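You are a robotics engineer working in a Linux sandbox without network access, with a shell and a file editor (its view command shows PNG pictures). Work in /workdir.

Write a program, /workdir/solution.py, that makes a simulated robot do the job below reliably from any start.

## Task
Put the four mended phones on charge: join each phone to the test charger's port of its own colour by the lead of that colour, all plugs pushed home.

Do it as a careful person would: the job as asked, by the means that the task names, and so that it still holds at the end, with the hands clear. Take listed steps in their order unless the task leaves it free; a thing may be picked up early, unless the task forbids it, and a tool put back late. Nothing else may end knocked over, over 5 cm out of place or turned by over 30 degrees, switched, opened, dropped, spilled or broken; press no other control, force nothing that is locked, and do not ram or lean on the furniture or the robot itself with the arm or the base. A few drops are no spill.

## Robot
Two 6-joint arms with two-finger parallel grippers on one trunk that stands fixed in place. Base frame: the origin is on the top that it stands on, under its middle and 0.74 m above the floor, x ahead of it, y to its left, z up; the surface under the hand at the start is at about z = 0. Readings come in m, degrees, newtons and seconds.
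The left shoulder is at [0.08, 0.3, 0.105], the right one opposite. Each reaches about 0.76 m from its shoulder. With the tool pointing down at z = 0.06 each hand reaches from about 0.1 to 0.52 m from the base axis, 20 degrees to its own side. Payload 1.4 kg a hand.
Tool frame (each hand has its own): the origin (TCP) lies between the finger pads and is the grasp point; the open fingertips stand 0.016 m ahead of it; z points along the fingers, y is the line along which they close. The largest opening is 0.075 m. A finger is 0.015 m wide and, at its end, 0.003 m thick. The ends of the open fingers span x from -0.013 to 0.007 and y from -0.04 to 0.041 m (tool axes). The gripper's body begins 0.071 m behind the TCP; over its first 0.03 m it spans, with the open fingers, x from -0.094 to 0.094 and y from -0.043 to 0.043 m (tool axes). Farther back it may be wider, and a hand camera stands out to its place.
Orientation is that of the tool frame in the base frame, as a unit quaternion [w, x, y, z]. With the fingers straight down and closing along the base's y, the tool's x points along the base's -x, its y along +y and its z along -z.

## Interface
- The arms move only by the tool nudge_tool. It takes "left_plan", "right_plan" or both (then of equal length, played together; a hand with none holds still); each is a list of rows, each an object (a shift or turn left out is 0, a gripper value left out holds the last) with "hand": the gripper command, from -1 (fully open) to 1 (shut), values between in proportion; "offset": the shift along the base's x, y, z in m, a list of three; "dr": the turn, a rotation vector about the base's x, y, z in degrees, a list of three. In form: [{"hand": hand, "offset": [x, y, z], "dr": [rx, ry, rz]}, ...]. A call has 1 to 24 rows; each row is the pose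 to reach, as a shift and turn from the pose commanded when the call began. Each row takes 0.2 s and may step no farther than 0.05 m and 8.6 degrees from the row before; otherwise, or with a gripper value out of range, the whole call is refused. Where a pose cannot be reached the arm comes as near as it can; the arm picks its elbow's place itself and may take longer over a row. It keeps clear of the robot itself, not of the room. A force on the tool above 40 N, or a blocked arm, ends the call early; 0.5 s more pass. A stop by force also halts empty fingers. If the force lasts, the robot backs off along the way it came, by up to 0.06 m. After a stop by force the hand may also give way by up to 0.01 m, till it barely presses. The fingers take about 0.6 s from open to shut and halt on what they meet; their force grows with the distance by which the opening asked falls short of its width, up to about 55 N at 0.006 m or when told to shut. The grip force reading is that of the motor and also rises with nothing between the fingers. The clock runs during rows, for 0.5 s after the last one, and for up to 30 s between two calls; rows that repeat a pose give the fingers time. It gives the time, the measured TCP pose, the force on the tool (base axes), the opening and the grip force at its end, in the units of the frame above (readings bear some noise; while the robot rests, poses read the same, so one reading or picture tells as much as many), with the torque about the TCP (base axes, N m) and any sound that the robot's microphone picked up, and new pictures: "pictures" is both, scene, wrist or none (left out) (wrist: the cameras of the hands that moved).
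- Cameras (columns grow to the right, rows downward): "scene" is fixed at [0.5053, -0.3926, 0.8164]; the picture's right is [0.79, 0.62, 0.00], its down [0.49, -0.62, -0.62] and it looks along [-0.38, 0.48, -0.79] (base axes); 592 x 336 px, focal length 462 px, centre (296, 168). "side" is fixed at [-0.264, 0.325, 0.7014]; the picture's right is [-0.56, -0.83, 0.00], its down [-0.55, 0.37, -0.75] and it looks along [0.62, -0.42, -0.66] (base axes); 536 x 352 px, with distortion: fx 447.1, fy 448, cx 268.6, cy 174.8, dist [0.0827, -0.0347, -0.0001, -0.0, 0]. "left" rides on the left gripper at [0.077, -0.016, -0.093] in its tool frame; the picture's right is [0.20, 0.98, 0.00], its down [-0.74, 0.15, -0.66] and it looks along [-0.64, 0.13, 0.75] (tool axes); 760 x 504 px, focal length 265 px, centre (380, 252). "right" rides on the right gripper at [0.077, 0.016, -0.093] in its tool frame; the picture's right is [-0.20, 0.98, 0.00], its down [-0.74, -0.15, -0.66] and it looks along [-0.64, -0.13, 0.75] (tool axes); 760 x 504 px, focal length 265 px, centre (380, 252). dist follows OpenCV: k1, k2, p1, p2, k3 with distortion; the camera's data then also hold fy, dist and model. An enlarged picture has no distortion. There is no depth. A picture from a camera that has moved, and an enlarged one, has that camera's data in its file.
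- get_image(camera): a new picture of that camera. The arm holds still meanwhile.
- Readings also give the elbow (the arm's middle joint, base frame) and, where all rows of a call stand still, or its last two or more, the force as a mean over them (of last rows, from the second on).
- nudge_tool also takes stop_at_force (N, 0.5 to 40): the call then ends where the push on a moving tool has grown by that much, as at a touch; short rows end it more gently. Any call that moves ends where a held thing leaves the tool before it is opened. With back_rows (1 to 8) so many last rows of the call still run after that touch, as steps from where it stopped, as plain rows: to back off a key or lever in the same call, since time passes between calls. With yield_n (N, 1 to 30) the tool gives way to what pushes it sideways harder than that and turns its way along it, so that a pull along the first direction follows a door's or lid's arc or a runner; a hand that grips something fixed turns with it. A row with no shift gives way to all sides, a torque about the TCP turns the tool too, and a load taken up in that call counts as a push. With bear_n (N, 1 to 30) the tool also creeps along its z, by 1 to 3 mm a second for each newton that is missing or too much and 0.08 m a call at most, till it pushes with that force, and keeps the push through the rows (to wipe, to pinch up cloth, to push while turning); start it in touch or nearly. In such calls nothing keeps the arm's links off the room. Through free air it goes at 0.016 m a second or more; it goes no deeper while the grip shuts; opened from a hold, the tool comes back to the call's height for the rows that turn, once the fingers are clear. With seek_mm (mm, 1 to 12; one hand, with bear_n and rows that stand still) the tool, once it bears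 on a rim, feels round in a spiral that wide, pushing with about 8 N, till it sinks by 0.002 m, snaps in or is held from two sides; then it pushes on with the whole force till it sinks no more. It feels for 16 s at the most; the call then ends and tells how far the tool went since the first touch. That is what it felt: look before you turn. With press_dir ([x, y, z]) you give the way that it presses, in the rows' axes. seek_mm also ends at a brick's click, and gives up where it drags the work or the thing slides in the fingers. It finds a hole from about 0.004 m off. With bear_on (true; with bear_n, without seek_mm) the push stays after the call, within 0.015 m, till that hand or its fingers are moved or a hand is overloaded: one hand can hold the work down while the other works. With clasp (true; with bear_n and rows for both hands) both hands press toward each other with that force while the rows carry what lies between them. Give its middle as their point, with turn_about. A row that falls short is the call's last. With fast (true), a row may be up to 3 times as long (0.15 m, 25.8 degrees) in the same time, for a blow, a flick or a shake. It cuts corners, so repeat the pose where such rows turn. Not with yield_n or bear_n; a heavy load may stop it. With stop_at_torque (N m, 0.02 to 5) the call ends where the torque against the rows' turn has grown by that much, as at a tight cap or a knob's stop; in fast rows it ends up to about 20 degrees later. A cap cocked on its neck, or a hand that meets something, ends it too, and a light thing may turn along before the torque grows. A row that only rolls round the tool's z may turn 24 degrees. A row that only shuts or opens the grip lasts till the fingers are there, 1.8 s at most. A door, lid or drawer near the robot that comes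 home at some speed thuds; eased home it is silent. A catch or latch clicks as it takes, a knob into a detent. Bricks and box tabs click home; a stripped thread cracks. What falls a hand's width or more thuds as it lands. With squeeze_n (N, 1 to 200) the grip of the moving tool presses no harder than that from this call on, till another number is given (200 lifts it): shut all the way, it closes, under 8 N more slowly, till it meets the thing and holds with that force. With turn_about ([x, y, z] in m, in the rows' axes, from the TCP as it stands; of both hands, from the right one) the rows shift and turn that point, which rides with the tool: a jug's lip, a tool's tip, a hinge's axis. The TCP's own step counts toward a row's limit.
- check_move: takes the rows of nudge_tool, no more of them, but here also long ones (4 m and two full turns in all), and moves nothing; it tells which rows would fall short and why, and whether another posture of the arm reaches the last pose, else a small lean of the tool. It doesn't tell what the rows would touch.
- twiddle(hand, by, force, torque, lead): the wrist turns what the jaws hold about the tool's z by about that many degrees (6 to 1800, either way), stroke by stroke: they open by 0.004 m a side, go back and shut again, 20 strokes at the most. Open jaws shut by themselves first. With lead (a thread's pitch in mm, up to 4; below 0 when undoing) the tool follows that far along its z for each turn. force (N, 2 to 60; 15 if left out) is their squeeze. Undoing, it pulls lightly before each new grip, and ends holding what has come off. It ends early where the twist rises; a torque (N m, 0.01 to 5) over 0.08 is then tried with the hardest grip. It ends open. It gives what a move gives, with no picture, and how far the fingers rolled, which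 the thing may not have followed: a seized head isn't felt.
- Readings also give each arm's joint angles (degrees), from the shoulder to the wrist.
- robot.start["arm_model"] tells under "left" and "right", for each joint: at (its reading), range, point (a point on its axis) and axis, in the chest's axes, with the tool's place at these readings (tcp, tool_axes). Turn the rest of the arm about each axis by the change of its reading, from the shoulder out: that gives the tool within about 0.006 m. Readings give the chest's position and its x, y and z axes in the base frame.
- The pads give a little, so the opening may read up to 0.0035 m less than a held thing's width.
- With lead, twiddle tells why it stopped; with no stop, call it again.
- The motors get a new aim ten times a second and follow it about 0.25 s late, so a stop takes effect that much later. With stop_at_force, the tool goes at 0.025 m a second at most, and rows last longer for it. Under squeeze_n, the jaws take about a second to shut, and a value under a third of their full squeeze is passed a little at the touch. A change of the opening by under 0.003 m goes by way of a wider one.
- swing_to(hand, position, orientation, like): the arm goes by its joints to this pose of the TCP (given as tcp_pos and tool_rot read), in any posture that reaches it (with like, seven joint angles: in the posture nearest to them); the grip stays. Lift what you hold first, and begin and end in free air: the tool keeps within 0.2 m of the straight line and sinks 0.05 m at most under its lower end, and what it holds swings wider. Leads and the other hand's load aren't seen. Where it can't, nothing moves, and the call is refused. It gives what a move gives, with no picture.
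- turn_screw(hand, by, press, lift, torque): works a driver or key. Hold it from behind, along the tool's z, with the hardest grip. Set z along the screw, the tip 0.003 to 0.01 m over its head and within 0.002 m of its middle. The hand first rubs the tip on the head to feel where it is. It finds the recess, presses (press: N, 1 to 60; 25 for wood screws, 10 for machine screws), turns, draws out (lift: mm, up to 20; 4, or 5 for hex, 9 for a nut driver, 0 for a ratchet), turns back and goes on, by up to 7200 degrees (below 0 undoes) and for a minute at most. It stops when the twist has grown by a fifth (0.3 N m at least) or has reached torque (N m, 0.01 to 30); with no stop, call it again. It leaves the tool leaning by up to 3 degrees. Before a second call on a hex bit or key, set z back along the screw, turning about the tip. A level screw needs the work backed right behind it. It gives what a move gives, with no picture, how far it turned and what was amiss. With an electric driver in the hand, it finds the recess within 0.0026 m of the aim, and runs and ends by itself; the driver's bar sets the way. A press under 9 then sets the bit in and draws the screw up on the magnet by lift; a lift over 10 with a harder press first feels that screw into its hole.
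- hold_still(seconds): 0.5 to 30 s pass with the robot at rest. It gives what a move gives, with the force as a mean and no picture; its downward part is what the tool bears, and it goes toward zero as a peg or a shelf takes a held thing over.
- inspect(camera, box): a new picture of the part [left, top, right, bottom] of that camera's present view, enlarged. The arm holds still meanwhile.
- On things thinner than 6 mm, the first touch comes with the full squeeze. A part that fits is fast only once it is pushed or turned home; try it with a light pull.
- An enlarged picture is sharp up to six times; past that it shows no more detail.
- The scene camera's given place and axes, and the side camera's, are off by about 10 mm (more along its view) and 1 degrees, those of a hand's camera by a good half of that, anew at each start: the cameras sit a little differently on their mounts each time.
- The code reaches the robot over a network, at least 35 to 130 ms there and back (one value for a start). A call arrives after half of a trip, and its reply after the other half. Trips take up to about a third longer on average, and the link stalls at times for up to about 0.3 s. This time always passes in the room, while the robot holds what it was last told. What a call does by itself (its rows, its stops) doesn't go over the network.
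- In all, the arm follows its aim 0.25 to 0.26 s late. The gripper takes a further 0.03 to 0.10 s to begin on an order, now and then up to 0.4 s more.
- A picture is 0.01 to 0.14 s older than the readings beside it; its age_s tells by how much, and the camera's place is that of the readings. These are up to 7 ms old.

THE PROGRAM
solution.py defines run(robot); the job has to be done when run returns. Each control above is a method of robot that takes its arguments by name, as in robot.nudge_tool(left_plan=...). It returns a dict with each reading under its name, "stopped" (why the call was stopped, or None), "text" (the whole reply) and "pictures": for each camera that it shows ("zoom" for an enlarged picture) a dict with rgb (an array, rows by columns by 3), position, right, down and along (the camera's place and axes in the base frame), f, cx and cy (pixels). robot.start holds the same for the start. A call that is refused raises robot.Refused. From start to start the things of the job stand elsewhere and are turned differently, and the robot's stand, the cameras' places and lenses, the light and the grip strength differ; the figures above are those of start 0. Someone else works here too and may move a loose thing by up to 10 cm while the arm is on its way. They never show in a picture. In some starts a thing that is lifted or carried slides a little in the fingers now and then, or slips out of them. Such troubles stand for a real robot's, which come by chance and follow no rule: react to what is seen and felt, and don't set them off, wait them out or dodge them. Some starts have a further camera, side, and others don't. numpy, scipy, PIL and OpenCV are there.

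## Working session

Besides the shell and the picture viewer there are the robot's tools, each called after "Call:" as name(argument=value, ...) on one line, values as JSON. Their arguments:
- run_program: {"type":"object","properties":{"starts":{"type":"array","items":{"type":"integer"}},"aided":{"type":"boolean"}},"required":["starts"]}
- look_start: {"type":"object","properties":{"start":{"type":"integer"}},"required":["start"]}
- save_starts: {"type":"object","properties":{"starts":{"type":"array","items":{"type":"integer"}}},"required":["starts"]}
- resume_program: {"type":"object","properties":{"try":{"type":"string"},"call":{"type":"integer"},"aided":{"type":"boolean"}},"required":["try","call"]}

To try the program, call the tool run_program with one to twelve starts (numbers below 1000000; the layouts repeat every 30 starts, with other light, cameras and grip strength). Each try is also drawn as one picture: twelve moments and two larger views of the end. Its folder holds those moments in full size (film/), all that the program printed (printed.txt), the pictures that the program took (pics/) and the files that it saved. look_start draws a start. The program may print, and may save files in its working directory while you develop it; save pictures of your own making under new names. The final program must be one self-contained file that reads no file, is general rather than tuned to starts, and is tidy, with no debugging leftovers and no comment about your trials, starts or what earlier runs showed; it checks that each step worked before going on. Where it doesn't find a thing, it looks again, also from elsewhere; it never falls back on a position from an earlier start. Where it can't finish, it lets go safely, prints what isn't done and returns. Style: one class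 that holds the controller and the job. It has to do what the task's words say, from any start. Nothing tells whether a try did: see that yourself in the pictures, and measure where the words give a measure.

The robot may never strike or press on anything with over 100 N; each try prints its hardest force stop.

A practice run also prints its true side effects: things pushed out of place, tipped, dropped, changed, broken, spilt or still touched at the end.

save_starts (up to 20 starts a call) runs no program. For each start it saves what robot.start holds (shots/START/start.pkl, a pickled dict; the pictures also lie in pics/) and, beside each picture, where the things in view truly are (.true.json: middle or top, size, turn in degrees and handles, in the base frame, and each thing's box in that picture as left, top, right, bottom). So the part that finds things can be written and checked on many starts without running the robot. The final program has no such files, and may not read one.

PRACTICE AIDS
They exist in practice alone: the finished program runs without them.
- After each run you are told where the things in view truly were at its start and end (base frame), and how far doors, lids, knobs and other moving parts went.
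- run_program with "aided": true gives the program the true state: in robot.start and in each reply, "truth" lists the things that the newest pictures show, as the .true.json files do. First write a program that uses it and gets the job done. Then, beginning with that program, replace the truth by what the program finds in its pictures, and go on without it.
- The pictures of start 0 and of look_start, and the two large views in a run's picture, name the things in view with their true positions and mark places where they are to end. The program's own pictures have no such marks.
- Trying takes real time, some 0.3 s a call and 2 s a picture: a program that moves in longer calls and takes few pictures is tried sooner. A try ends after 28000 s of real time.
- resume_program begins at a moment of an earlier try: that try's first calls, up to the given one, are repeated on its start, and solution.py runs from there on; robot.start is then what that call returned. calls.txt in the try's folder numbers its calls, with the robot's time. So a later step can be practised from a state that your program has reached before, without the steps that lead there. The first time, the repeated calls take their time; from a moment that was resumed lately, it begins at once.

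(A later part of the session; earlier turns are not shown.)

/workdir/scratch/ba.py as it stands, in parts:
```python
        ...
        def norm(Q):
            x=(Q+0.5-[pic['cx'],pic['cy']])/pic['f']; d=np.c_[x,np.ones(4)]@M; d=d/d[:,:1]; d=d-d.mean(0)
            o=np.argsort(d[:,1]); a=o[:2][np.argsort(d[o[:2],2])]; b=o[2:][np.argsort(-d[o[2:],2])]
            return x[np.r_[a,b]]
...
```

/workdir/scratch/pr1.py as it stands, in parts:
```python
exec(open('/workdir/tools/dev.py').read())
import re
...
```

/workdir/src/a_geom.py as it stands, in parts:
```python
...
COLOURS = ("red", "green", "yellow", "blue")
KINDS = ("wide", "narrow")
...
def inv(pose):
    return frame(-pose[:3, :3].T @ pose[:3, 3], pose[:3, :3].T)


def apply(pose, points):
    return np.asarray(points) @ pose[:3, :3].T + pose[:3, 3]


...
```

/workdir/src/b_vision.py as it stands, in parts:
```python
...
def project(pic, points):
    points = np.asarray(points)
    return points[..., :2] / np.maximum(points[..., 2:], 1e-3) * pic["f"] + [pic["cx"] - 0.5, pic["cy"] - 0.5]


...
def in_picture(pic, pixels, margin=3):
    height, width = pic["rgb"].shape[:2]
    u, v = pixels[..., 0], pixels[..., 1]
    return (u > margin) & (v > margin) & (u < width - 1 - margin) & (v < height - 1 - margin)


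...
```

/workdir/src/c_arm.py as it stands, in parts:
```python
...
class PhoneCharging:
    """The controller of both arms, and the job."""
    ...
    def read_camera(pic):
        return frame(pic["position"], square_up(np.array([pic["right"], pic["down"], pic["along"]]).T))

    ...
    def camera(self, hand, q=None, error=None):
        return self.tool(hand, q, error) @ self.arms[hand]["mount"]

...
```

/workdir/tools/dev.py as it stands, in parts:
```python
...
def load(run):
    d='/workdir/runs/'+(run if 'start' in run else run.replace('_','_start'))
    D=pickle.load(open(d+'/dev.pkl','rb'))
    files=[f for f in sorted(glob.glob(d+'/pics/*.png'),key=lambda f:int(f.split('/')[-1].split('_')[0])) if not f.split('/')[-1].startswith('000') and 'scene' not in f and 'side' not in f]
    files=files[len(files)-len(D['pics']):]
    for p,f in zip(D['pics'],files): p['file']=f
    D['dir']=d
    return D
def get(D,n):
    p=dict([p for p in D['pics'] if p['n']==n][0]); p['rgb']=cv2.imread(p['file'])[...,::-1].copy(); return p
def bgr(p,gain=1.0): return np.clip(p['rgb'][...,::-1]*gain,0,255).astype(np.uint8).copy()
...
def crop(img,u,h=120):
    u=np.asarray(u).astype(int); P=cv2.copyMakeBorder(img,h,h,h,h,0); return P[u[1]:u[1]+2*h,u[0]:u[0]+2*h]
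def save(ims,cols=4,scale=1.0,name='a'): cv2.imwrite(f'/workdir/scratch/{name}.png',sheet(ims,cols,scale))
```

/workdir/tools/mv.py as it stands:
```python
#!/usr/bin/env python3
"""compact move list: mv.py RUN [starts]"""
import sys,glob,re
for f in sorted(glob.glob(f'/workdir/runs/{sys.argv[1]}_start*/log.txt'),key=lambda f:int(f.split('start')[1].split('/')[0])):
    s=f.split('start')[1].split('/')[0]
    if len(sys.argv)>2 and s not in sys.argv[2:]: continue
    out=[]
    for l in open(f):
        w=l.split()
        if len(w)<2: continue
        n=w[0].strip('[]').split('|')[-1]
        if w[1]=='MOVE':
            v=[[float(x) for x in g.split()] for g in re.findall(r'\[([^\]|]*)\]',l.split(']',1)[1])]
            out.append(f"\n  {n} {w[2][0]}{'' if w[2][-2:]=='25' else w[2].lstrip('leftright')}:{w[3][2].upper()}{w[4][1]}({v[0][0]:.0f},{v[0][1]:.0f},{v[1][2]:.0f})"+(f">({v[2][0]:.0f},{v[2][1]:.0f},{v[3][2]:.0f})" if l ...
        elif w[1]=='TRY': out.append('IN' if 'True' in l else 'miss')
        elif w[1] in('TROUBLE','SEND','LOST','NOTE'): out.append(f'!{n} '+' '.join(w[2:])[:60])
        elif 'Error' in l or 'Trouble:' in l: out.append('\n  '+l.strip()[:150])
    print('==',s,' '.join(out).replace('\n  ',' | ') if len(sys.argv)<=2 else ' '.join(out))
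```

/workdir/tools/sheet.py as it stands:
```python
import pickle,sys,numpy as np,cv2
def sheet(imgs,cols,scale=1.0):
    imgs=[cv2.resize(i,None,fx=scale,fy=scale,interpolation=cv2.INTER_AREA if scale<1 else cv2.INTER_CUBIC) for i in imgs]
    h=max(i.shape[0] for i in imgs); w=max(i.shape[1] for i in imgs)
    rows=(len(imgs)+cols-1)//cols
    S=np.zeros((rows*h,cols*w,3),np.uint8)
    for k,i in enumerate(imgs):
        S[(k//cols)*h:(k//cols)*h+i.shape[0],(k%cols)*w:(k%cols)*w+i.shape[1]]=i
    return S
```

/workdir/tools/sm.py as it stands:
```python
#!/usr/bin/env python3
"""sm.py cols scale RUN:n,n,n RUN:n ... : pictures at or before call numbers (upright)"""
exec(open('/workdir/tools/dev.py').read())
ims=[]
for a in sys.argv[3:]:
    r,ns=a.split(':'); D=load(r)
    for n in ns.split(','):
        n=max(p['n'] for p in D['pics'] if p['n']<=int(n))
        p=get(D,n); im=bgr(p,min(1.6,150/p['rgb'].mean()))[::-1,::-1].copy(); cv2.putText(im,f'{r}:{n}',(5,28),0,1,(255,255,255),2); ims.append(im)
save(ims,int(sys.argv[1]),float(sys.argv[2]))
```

View /workdir/scratch/a.png

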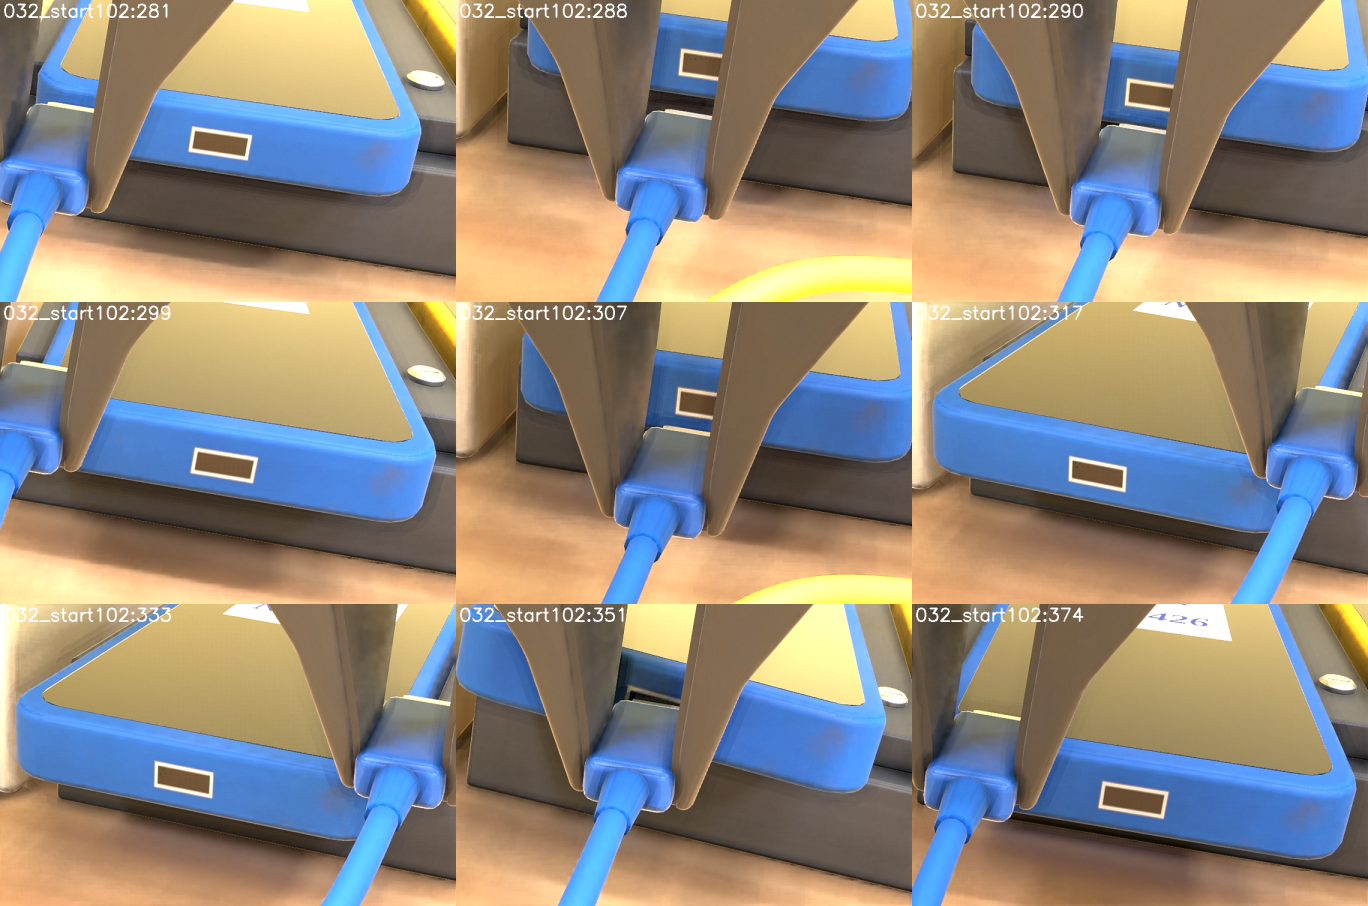

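```bash
cd /workdir && cat > scratch/w1.py <<'E'
exec(open('/workdir/tools/dev.py').read())
# crops of a port's surroundings in all wide pictures that show it
D=load(sys.argv[1]); name=(sys.argv[2],sys.argv[3]); lim=int(sys.argv[4]); P=D['state']['ports'][name]; ims=[]
for p in D['pics']:
    if p['n']>lim: break
    L=apply(inv(p['pose']),P[:3,3]); 
    q=get(D,p['n']) if L[2]>0.02 else None
    if q is None: continue
    u=project(q,L)
    if not in_picture(q,u,30) or np.linalg.norm(L)>0.22: continue
    h=int(0.05*q['f']/L[2]); im=cv2.resize(crop(bgr(q),u,h),(220,220))[::-1,::-1].copy(); cv2.putText(im,str(p['n']),(5,22),0,0.7,(255,255,255),2); ims.append(im)
print(len(ims)); save(ims[-24:],6,1.0)
E
python3 scratch/w1.py 032_start102 blue narrow 282; grep -E "HEARD" runs/032_start102/log.txt | head -20; grep -h " port " runs/032_start102/log.txt | head -12 | cut -c1-120
```

```text
5
[181|96] HEARD heard: snap
[241|124] HEARD heard: snap
[332|168] HEARD heard: snap
[379|190] HEARD heard: snap
[445|219] HEARD heard: snap
[500|243] HEARD heard: snap
[545|265] HEARD heard: snap
[157|87]   port 49 (np.float64(1.0), '[ 2.97  1.6  -0.23] [-0.17  0.05  0.39]')
[219|116]   port 32 (np.float64(1.0), '[ 7.91 -1.65 -5.22] [-0.01  0.04 -0.  ]')
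[311|160]   port 50 (np.float64(1.0), '[ 0.55 -0.68 -1.58] [-0.07  0.06  0.24]')
[358|182]   port 34 (np.float64(1.0), '[ 2.1  -1.7  -2.35] [-0.22 -0.31 -0.07]')
[420|210]   port 48 (np.float64(1.0), '[ 2.16  1.19 -1.45] [-0.14  0.1   0.35]')
[482|236]   port 32 (np.float64(1.0), '[ 3.37  0.86 -1.48] [-0.22 -0.43  0.01]')
[527|258]   port 40 (np.float64(0.95), '[ 5.14  0.68 -2.34] [0.   1.17 0.37]')
[578|281]   port 34 (np.float64(1.0), '[-7.4   1.69  5.09] [-0.25  0.81  0.13]')
[581|283]   port 33 (np.float64(1.0), '[-7.99  1.48  5.91] [-0.23  0.77  0.04]')
[584|285]   port 31 (np.float64(1.0), '[-9.34 -0.64  6.21] [-0.16  1.05 -0.22]')
[620|299]   port 18 (np.float64(1.0), '[-16.39   1.81   5.55] [-0.26  0.73  0.05]')
[622|301]   port 18 (np.float64(1.0), '[-17.77  -0.33   6.25] [-0.13  1.09  0.05]')
```

View /workdir/scratch/a.png

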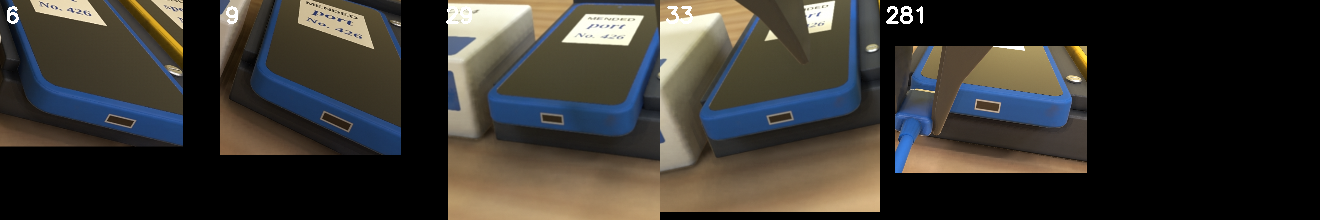

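```bash
cd /workdir && for s in 109 104 107 90; do grep -A14 "MOVE left25 ('blue', 'narrow')" runs/032_start$s/log.txt | grep -m1 " port " | cut -c1-100; done; grep -h -A16 "MOVE left25 ('blue', 'narrow').*False" runs/0[23]*/log.txt | grep " port " | awk '{print $5,$6,$7,$8}' | head -40 | tr '\n' ';'; for s in 109 104; do grep -A14 "MOVE left25 ('blue', 'narrow')" runs/032_start$s/log.txt | grep -m1 " port " | sed -E 's/.*\|([0-9]+)\].*/\1/'; done > scratch/n.txt; python3 tools/sm.py 2 0.9 032_start102:281,299 032_start109:$(sed -n 1p scratch/n.txt) 032_start104:$(sed -n 2p scratch/n.txt)
```

```text
'[2.82 0.82 1.11] [-0.02;'[-8.82 0.23 3.87] [-0.33;'[6.54 0.46 3.66] [-0.31;'[-0.09 1.49 1.66] [-0.18;'[1.94 2. 0.8 ];'[-2.1 -1.79 2.59] [-0.11;cannot be seen ;   ;'[0.06 1.88 2.32] [-0.17;'[-2.3 -1.62 2.84] [-0.2;'[2.38 1.15 0.37] [-0.33;'[3.11 0.68 1.18] [-0.31;'[3.32 0.89 2.29] [-0.01;'[1.58 0.59 1.85] [-0.06;'[-7.4 1.69 5.09] [-0.25;'[-0.38 -1.41 -9.61] [-0.29;'[-27.98 1.14 4.95] [-0.33;   ;   ;'[2.33 0.86 1.54] [-0.07;'[2.15 1.44 0.38] [-0.34;'[1.21 1.39 0.71] [-0.2;Traceback (most recent call last):
  File "/workdir/tools/sm.py", line 8, in <module>
    n=max(p['n'] for p in D['pics'] if p['n']<=int(n))
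  File "/workdir/tools/sm.py", line 8, in <genexpr>
    n=max(p['n'] for p in D['pics'] if p['n']<=int(n))
                                               ~~~^^^
ValueError: invalid literal for int() with base 10: ''
```

View /workdir/scratch/a.png

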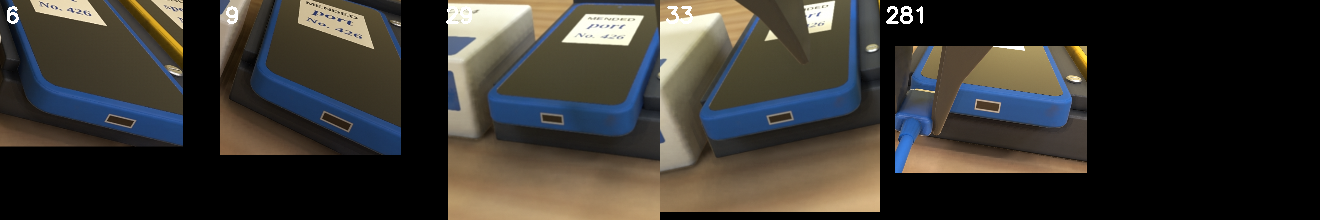

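```bash
cd /workdir && for s in 109 104; do grep -A22 "MOVE left25 ('blue', 'narrow')" runs/032_start$s/log.txt | grep -m1 " port " | sed -E 's/.*\|([0-9]+)\].*/\1/'; done > scratch/n.txt; cat scratch/n.txt; python3 tools/sm.py 2 0.9 032_start102:281,299 032_start109:$(sed -n 1p scratch/n.txt) 032_start104:$(sed -n 2p scratch/n.txt); grep -l -E "port .*'\[ ?-8.82" runs/0[23]*/log.txt
```

```text
283
280
runs/027_start42/log.txt
```

View /workdir/scratch/a.png

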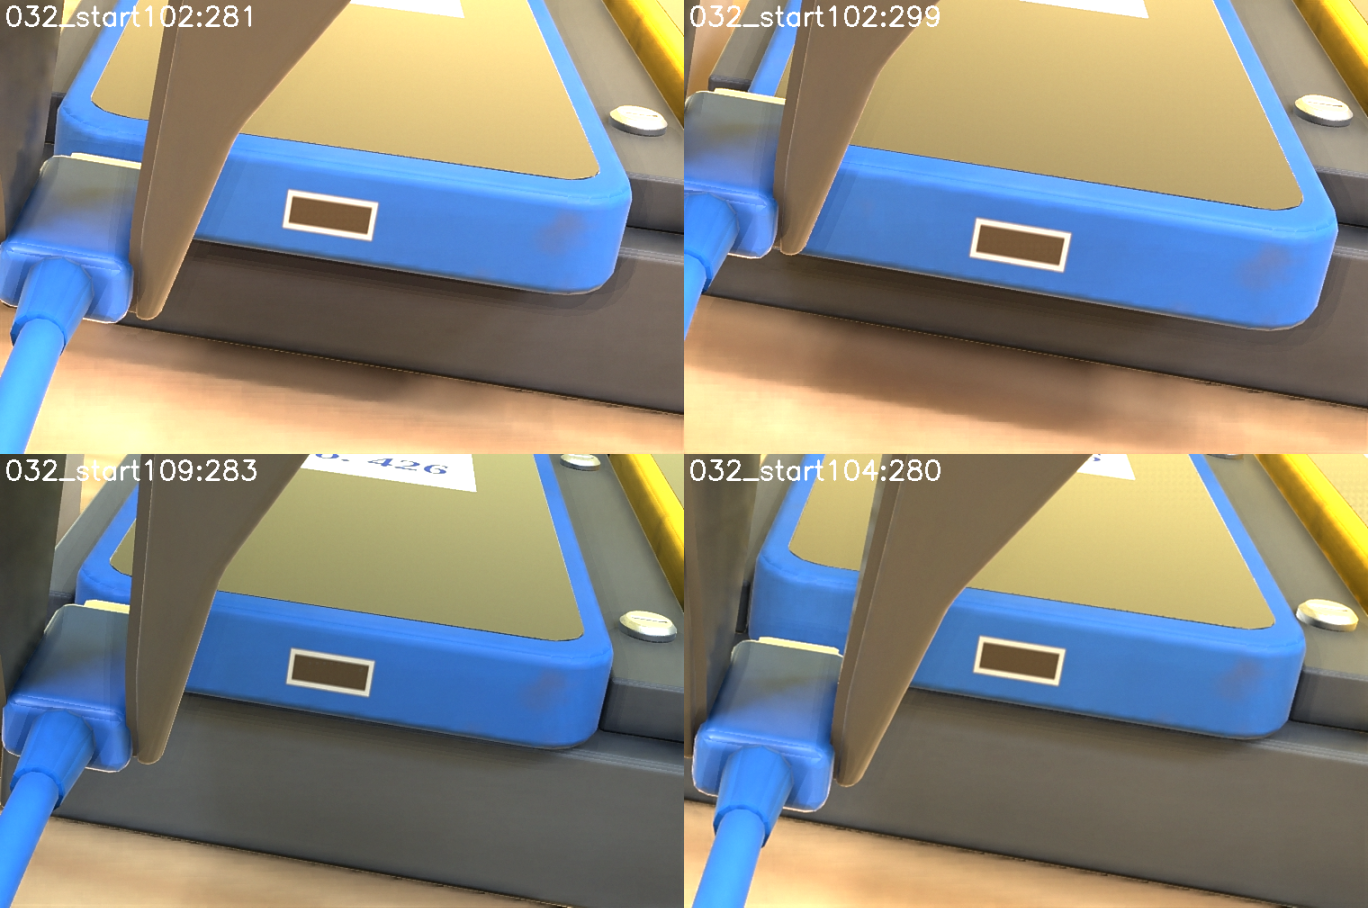

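```bash
cd /workdir && cat > scratch/w2.py <<'E'
exec(open('/workdir/tools/dev.py').read())
for r in sys.argv[1:]:
    D=load(r); st=D['state']; j=PhoneCharging.__new__(PhoneCharging); j.__dict__.update(st)
    print(r)
    for hand,q,name,seen in st['sightings']:
        if name==('blue','narrow'): print('  ',hand,(inv(st['ports'][name])@j.camera(hand,q)@seen)[:3,3]*1e3)
E
python3 scratch/w2.py 032_start102 027_start42 032_start109; python3 - <<'E'
import json,glob
for s in (12,19,14,0):
    for f in glob.glob(f'/workdir/shots/{s}/pics/*.true.json'):
        t=json.load(open(f)); t=t['things'] if isinstance(t,dict) else t
        print(s,f.split('/')[-1],[(x['name'],x['centre']) for x in t if 'phone' in x['name']])
E
python3 tools/mv.py 027 42; ls runs/032_start102/film
```

```text
032_start102
   left [-13.47   0.8    6.27]
   left [-11.32   0.9    4.46]
   left [-32.96  37.99  18.61]
   right [-13.2    3.67   5.64]
   right [-17.04   7.61   9.32]
   right [-9.4   1.83  3.45]
   right [-6.02  0.29  1.65]
027_start42
   left [-10.2    0.63   4.49]
   left [-11.6   -0.67   3.68]
   left [-31.78  38.53  19.32]
   right [-10.96   2.68   3.93]
   right [-12.69   4.02   6.25]
   right [-7.74  2.29  1.53]
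   right [-4.77  1.02  0.4 ]
032_start109
   left [ 0.74 -1.88 -1.19]
   left [ 0.24  0.19 -0.29]
   left [-3.92  6.15  3.07]
   right [ 0.83  1.29 -1.07]
   right [ 2.28 -0.54 -0.84]
12 000_side.true.json [('green phone', [0.459, 0.275, 0.031]), ('red phone', [0.459, 0.187, 0.031])]
12 000_scene.true.json [('green phone', [0.459, 0.275, 0.031]), ('red phone', [0.459, 0.187, 0.031])]
12 000_right.true.json [('green phone', [0.459, 0.275, 0.031]), ('red phone', [0.459, 0.187, 0.031])]
12 000_left.true.json [('green phone', [0.459, 0.275, 0.031]), ('red phone', [0.459, 0.187, 0.031])]
19 000_side.true.json [('green phone', [0.459, 0.275, 0.031]), ('red phone', [0.459, 0.187, 0.031])]
19 000_scene.true.json [('green phone', [0.459, 0.275, 0.031]), ('red phone', [0.459, 0.187, 0.031])]
19 000_right.true.json [('green phone', [0.459, 0.275, 0.031]), ('red phone', [0.459, 0.187, 0.031])]
19 000_left.true.json [('green phone', [0.459, 0.275, 0.031]), ('red phone', [0.459, 0.187, 0.031])]
14 000_side.true.json [('green phone', [0.459, 0.275, 0.031]), ('red phone', [0.459, 0.187, 0.031])]
14 000_scene.true.json [('green phone', [0.459, 0.275, 0.031]), ('red phone', [0.459, 0.187, 0.031])]
14 000_right.true.json [('green phone', [0.459, 0.275, 0.031]), ('red phone', [0.459, 0.187, 0.031])]
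14 000_left.true.json [('green phone', [0.459, 0.275, 0.031]), ('red phone', [0.459, 0.187, 0.031])]
0 000_side.true.json [('green phone', [0.459, 0.275, 0.031]), ('red phone', [0.459, 0.187, 0.031])]
0 000_scene.true.json [('green phone', [0.459, 0.275, 0.031]), ('red phone', [0.459, 0.187, 0.031])]
0 000_right.true.json [('green phone', [0.459, 0.275, 0.031]), ('red phone', [0.459, 0.187, 0.031])]
0 000_left.true.json [('green phone', [0.459, 0.275, 0.031]), ('red phone', [0.459, 0.187, 0.031])]
== 42 
  47 r0:Bn(282,-185,9)>(183,-194,0) 
  61 l0:Gn(284,-32,27)>(163,-32,0) 
  80 l:Yw(324,31,-9) IN 
  103 r:Yn(342,100,0) IN 
  128 l12:Rw(265,216,-18)>(303,220,0) 
  146 l:Rw(300,220,0) IN 
  167 l:Rn(296,268,54) IN 
  190 l:Gw(251,39,0) IN 
  212 l:Gn(220,-63,-72) IN 
  235 r:Bw(227,-122,-9) IN 
  256 l:Bn(228,-170,-81) miss miss miss miss miss !333 the plug does not go in 
  341 l:Bn(239,-161,-81) IN
00_0s.png
01_37s.png
02_90s.png
03_130s.png
04_186s.png
05_267s.png
06_373s.png
07_521s.png
08_720s.png
09_844s.png
10_993s.png
11_1150s.png
```

```bash
cd /workdir && cat > scratch/w3.py <<'E'
exec(open('/workdir/tools/dev.py').read())
rows={}
for d in sorted(glob.glob('/workdir/runs/0[23][0-9]_start*')):
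    r=d.split('/')[-1]
    if int(r[:3])<26 or int(r[:3])==31: continue
    try: D=pickle.load(open(d+'/dev.pkl','rb')); st=D['marks']['survey'][1]
    except Exception as e: continue
    j=PhoneCharging.__new__(PhoneCharging); j.__dict__.update(st); res={}
    for hand,q,name,seen in st['sightings']:
        cam=j.camera(hand,q); e=(inv(st['ports'][name])@cam@seen)[:3,3]; dist=np.linalg.norm((inv(cam)@st['ports'][name])[:3,3])
        res.setdefault(name,[]).append(np.linalg.norm(seen[:3,3])/dist-1)
    rows.setdefault(int(r.split('start')[1])%30,[]).append((r,' '.join(f"{np.median(res.get((c,k),[np.nan]))*100:5.1f}" for k in KINDS for c in COLOURS)))
for l in sorted(rows):
    for r,s in rows[l]: print(f'{l:2d}',r.ljust(13),s)
E
python3 scratch/w3.py; python3 tools/sm.py 2 0.9 032_start102:33,37 032_start109:33,37
```

```text
 0 026_start0      0.5   0.3   0.2  -0.8  -0.0  -0.1   0.2  -0.9
 0 027_start30     0.4   0.4   0.2  -0.6  -0.3  -0.7 -10.7  -0.7
 0 030_start60     0.6   0.2   0.3  -0.5  -0.5  -1.8  -8.3  -0.4
 0 032_start90     0.6   0.3   0.1  -0.2  -0.2  -1.3  -9.5  -0.3
 1 032_start91     0.4   0.6   0.4  -0.1   0.6  -1.3  -3.1  -2.1
 2 026_start2      0.5  -0.2  -0.1  -0.2   0.3  -2.9  -7.5  -2.0
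 2 027_start32     0.6  -0.2  -0.4  -0.7   0.0  -3.3  -7.4  -1.4
 2 030_start62     0.1   0.1  -0.2   0.0   0.3  -0.4  -5.4  -0.7
 2 032_start92     0.7   0.2  -0.1   0.2   0.8  -0.7  -5.6  -0.9
 3 026_start3      0.5  -0.1   0.3   0.1  -2.1  -0.0  -5.3  -0.5
 4 026_start4      0.2   0.4  -0.4   0.4   0.6  -1.0  -1.3  -1.0
 4 027_start34     0.9   0.2   0.0  -0.0   0.2   0.2  -1.5  -1.0
 4 030_start64     0.6   0.3  -0.7   0.0   1.5  -2.9  -3.8  -1.2
 5 029_start65     0.6  -0.2  -0.1  -0.8   0.8  -4.0  -5.7  -1.4
 6 026_start6      0.4  -0.3  -0.0  -0.2  -0.2   0.7  -0.1  -0.0
 7 026_start7      0.5  -0.2  -0.0  -0.3   0.7  -3.8  -7.2  -3.2
10 026_start10     0.7   0.2  -0.7  -0.9   0.1  -3.9  -2.4  -0.2
10 027_start40     0.3   0.2  -0.5  -0.6  -0.6   0.4   0.1   0.3
10 030_start70     0.2   0.1  -0.5  -0.6  -0.4   0.4   0.2   0.7
10 032_start100    0.4  -0.0  -0.6  -0.6  -0.8  -0.3  -2.1   0.3
11 029_start71     0.8   0.2  -0.2  -0.0  -0.8   0.8  -4.2  -0.3
11 032_start101    0.5   0.2   0.2  -0.2  -0.6   0.3  -3.7  -0.7
12 027_start42     0.9   0.7   0.3  -0.4   0.9  -2.5  -0.5  -4.9
12 032_start102    0.8   0.1   0.1  -1.1   0.2   0.8  -5.9  -6.1
13 026_start13     0.3   0.5   0.6  -0.4  -0.6  -3.0  -6.0  -2.8
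13 027_start43     0.7   0.1  -0.0  -0.7  -0.5  -3.5  -1.8  -1.4
13 032_start103    0.4   0.2   0.2   0.2  -1.0  -2.5  -4.4  -0.7
14 029_start74     0.3   0.1  -0.1  -0.4  -0.5  -1.4  -5.3  -0.4
14 032_start104    0.4   0.2   0.3  -0.7  -0.5  -3.3  -5.7  -0.9
15 029_start75     0.5   0.2  -0.0  -0.1  -0.9   2.5  -0.9   0.1
17 026_start17     0.4   0.0   0.1  -0.2  -2.7   1.2  -3.7  -0.8
17 027_start47     0.2   0.2   0.2  -0.5  -3.2  -4.3  -4.3  -0.9
17 030_start77     0.1  -0.1  -0.3  -0.1  -0.4   1.4  -3.0  -0.6
17 032_start107    0.4  -0.2  -0.1  -0.5  -1.4   0.8  -0.9  -0.9
19 027_start49    -0.0   0.1  -0.1   0.0  -2.4  -3.7  -5.8   0.9
19 030_start79     0.4   0.0   0.3  -0.1  -1.5  -2.9  -4.7   0.8
19 032_start109    0.1   0.2   0.2  -0.1  -1.8  -3.1  -3.3   0.8
20 027_start50     0.7   0.1  -0.5  -0.5   0.9   0.8  -3.5  -0.9
21 026_start21     0.5   0.1   0.0   0.1   1.0  -2.0  -4.8  -0.7
22 030_start82     0.4  -0.2  -0.0  -0.1   0.5  -0.5  -4.9  -0.7
24 030_start84     0.7   0.0  -0.4  -1.0   0.6  -0.1  -4.2  -1.8
25 027_start55     0.5   0.2  -1.0   0.1   0.4  -1.8  -3.6  -0.6
25 032_start115    0.2  -0.2   0.2  -0.0   0.4  -3.4  -4.7  -0.5
26 026_start26     0.5  -0.1  -0.0  -0.7   0.9  -1.1  -3.6  -1.0
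26 027_start56     0.5  -0.1  -0.9   0.2   0.3   0.4  -6.7   0.3
26 030_start86     0.6  -0.1   0.2  -0.9   0.1  -2.3  -4.5  -1.5
27 026_start27     0.6  -0.4  -0.5  -0.5   0.3   0.3  -0.6  -0.3
27 027_start57     0.8  -0.4  -0.4  -0.4  -0.3   0.6  -4.0  -0.4
27 030_start87     0.2  -0.3  -0.6  -0.1  -0.1   1.2  -4.5  -0.3
27 032_start117    0.7  -0.2  -0.2  -0.1   0.6   0.5  -5.8  -0.1
28 030_start88     0.8   0.1  -0.1  -0.4   0.6  -0.3  -2.7  -0.4
29 030_start89     0.5  -0.2  -0.4  -0.4  -0.4   0.5  -3.3  -0.0
```

View /workdir/scratch/a.png

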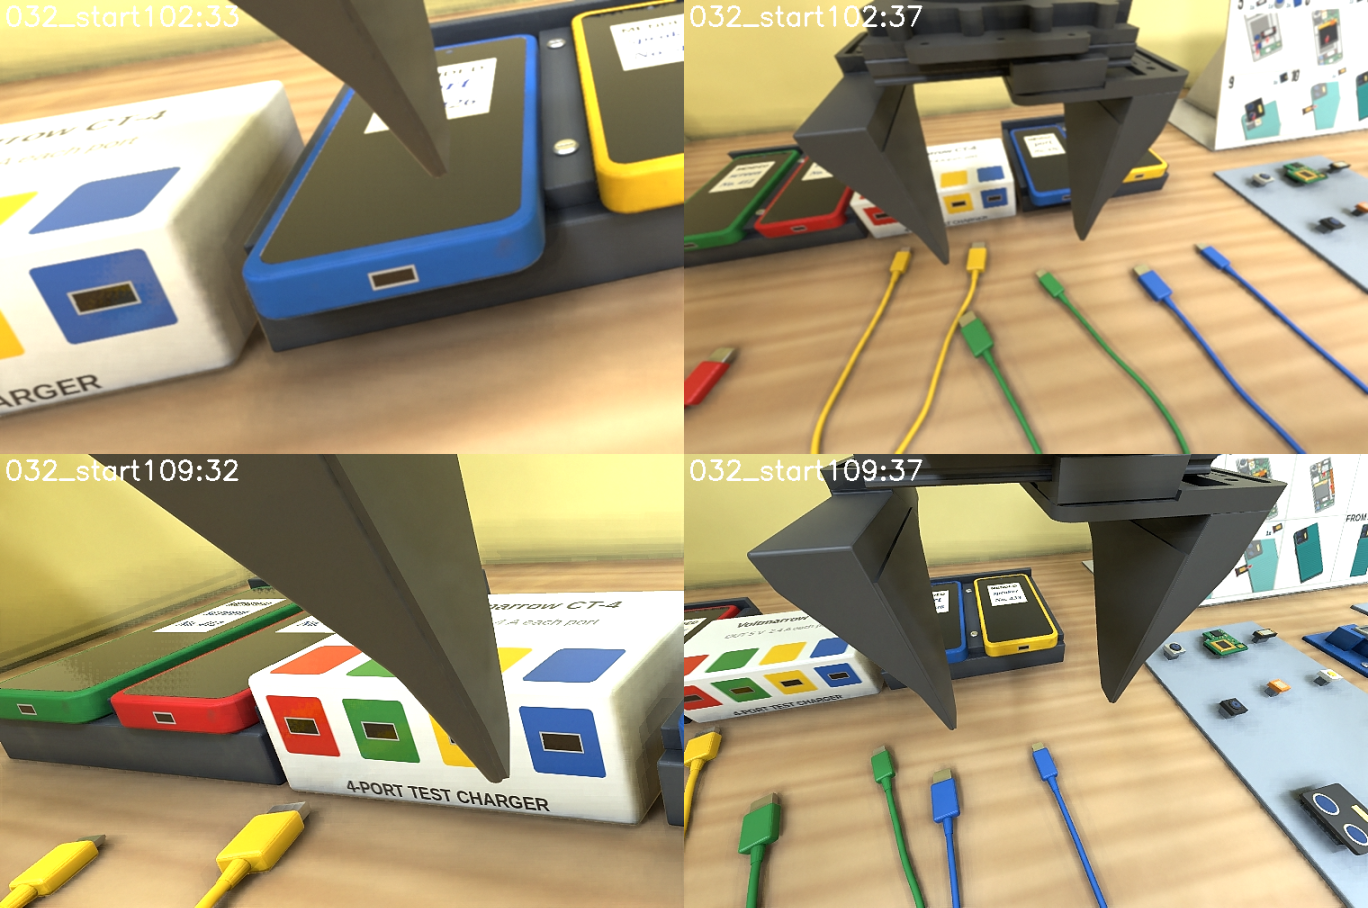

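```bash
cd /workdir && cat > scratch/w4.py <<'E'
import glob,re,numpy as np
rows={}
for f in sorted(glob.glob('/workdir/runs/0[23][0-9]_start*/log.txt')):
    r=f.split('/')[-2]
    if int(r[:3])<26 or int(r[:3])==31: continue
    cur=None; res={}; pr={}
    for l in open(f):
        m=re.search(r"MOVE (\w)\w+ \('(\w+)', '(\w+)'\)",l)
        if m: cur=m.group(2)[0]+m.group(3)[0]
        m=re.search(r" port \d+ \(np.float64\(([\d.]+)\), '\[([^\]]*)\]",l)
        if m and float(m.group(1))>0.65 and cur not in res: res[cur]=[float(x) for x in m.group(2).split()]
        m=re.search(r"press 13.0 \[([^\]]*)\].*snap",l)
        if m and cur not in pr: pr[cur]=float(m.group(1).split()[0])
    rows.setdefault(int(r.split('start')[1])%30,[]).append(r.ljust(13)+' | '.join(f"{res[k][0]+1.4*res[k][2]:5.1f} {pr.get(k,0):4.1f}" if k in res else ' '*10 for k in ('gn','rn','bn','yn')))
for l in sorted(rows):
    for s in rows[l]: print(f'{l:2d}',s)
E
python3 scratch/w4.py
```

```text
 0 026_start0              |            |            |           
 0 027_start30    2.1  8.2 |   1.3  0.0 |   4.4 10.1 |   0.4  7.5
 0 030_start60    1.1  8.7 |  -0.8  8.8 |   4.2 10.2 |   0.5  5.9
 0 032_start90    1.5  9.1 |  -1.2  9.3 |   3.6  9.8 |  -1.1  7.5
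 1 032_start91    2.4  8.6 |   0.2 10.2 |   1.7  9.9 |   2.9  7.7
 2 026_start2     1.4  9.6 |            |   0.0 10.6 |           
 2 027_start32    2.4  9.9 |   2.0  8.7 |   1.6  9.8 |   1.0  7.6
 2 030_start62    1.4 11.0 |   0.0 10.2 |   0.1  8.6 |  -1.2  7.8
 2 032_start92    0.2  8.7 |  -0.3  8.4 |  -0.8 10.6 |  -1.5  9.1
 3 026_start3     0.5 10.3 |   0.0  9.3 |   1.3 11.8 |  -0.8  7.3
 4 026_start4     0.2  9.6 |   1.0  8.6 |            |  -0.7  8.6
 4 027_start34    1.6  8.8 |  -0.6  9.2 |  -0.1 10.6 |  -1.2  8.0
 4 030_start64    1.3  9.7 |   0.4 10.2 |  -0.2  9.2 |   0.9  6.8
 5 029_start65    3.6  8.5 |   1.1  6.6 |   1.1  9.4 |   1.1  8.8
 6 026_start6     1.0  6.4 |  -0.5  7.5 |  -3.3 10.9 |  -3.0  6.3
 7 026_start7     3.1  9.5 |   2.1  9.8 |   1.5  9.5 |   2.5  8.0
10 026_start10    2.2  7.7 |   1.0  8.3 |  -0.7 10.4 |  -0.4  7.1
10 027_start40    1.3  9.2 |   0.2  8.7 |   1.0 10.0 |   0.3  9.4
10 030_start70    1.3 11.7 |   1.1  9.1 |  -0.7 10.2 |   0.5  8.8
10 032_start100   1.1 13.9 |  -0.1  9.5 |  -2.1 10.0 |  -0.2  7.8
11 029_start71    1.9 10.3 |  -0.8 10.0 |  -1.9 10.8 |   0.5  7.7
11 032_start101   1.9  8.1 |  -0.8  8.4 |  -1.4 12.7 |   0.1  8.7
12 027_start42    0.7  9.1 |  -1.0  9.0 |  -3.4  9.8 |   1.0  7.9
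12 032_start102   1.3  7.9 |  -1.2  9.0 |  -0.3  0.0 |   0.6  8.8
13 026_start13    2.1  9.7 |            |   0.3  9.7 |   1.7  7.4
13 027_start43    3.4  9.5 |  -0.2  9.9 |   0.5  9.8 |   2.3  6.8
13 032_start103   1.8  9.0 |  -0.7  9.9 |   0.7  9.8 |   2.6  8.1
14 029_start74    1.5  9.0 |  -0.6  9.0 |   4.8 10.2 |   0.9  4.5
14 032_start104   1.0  9.2 |  -1.0  8.5 |   4.5 11.1 |   0.1  6.3
15 029_start75    1.1 10.0 |  -1.0  9.6 |   6.5 10.4 |  -0.2  8.5
17 026_start17    1.0  9.9 |  -0.8  9.5 |   2.7  0.0 |   2.7 12.5
17 027_start47    1.1 10.0 |  -1.2  9.7 |   1.7 10.7 |   2.4 11.8
17 028_start47             |            |            |           
17 030_start77    1.5  8.6 |            |   1.7 10.4 |           
17 032_start107   2.2  7.8 |  -1.5  9.2 |   2.7  9.3 |   4.5 11.1
19 027_start49    0.6  9.0 |  -0.6  9.8 |   1.8  8.1 |   0.9  8.7
19 030_start79             |            |            |           
19 032_start109   0.6  7.5 |  -1.8  8.8 |   2.2  8.7 |   0.1  9.5
20 027_start50    2.3  7.6 |   0.7  9.3 |  -1.7 12.6 |  -0.7  7.6
21 026_start21    1.2  9.0 |   0.2  9.0 |   0.6  9.6 |  -1.2  6.8
22 030_start82    2.9  9.5 |   0.7  8.9 |  -0.3 11.9 |   0.7  7.7
24 030_start84    4.0  9.9 |   1.9 10.6 |  -0.9 11.4 |   2.9  8.1
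25 027_start55    1.2  8.6 |   0.1  7.5 |  -0.8 12.2 |   0.3  7.8
25 032_start115   0.4  9.3 |  -1.1  9.3 |  -0.4 10.2 |   0.4  8.9
26 026_start26    1.5  9.1 |   0.4  9.4 |  -0.3 11.0 |   0.1  8.2
26 027_start56    1.0  8.6 |   0.0  9.8 |   0.0  9.6 |   0.3  9.0
26 030_start86    2.3  9.2 |  -0.0  8.7 |  -0.9 11.6 |  -0.0  7.7
27 026_start27             |            |            |   0.3  8.0
27 027_start57    4.0  8.8 |            |  -0.4 11.9 |   0.2  8.4
27 030_start87    3.4  8.7 |   0.4  8.7 |  -0.4 11.1 |   1.7 10.1
27 032_start117   2.9  9.1 |  -0.4  8.4 |  -0.6 11.1 |  -0.4  9.0
28 030_start88    1.9  8.0 |  -0.3  6.8 |  -1.6 11.2 |  -2.1  7.3
29 030_start89    1.0  9.8 |   0.3 10.4 |  -1.1  9.4 |  -0.0  7.8
```

```bash
cd /workdir && cat > scratch/w5.py <<'E'
exec(open('/workdir/tools/dev.py').read())
ims=[]
for r in ('032_start102','032_start109'):
    for cam in ('scene','right'):
        f=f'/workdir/runs/{r}/pics/000_{cam}'
        im=cv2.imread(f+'.png'); J=json.load(open(f+'.json'))
        pose=PhoneCharging.read_camera(J); L=apply(inv(pose),[0.42,-0.10,0.03]); u=project(J,L); h=int(0.10*J['f']/L[2])
        c=cv2.resize(crop(im,u,h),(450,450),interpolation=cv2.INTER_CUBIC); cv2.putText(c,r[4:]+' '+cam,(5,22),0,0.7,(255,255,255),2); ims.append(c)
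save(ims,2,1.0)
E
python3 scratch/w5.py
```

```text
(no output)
```

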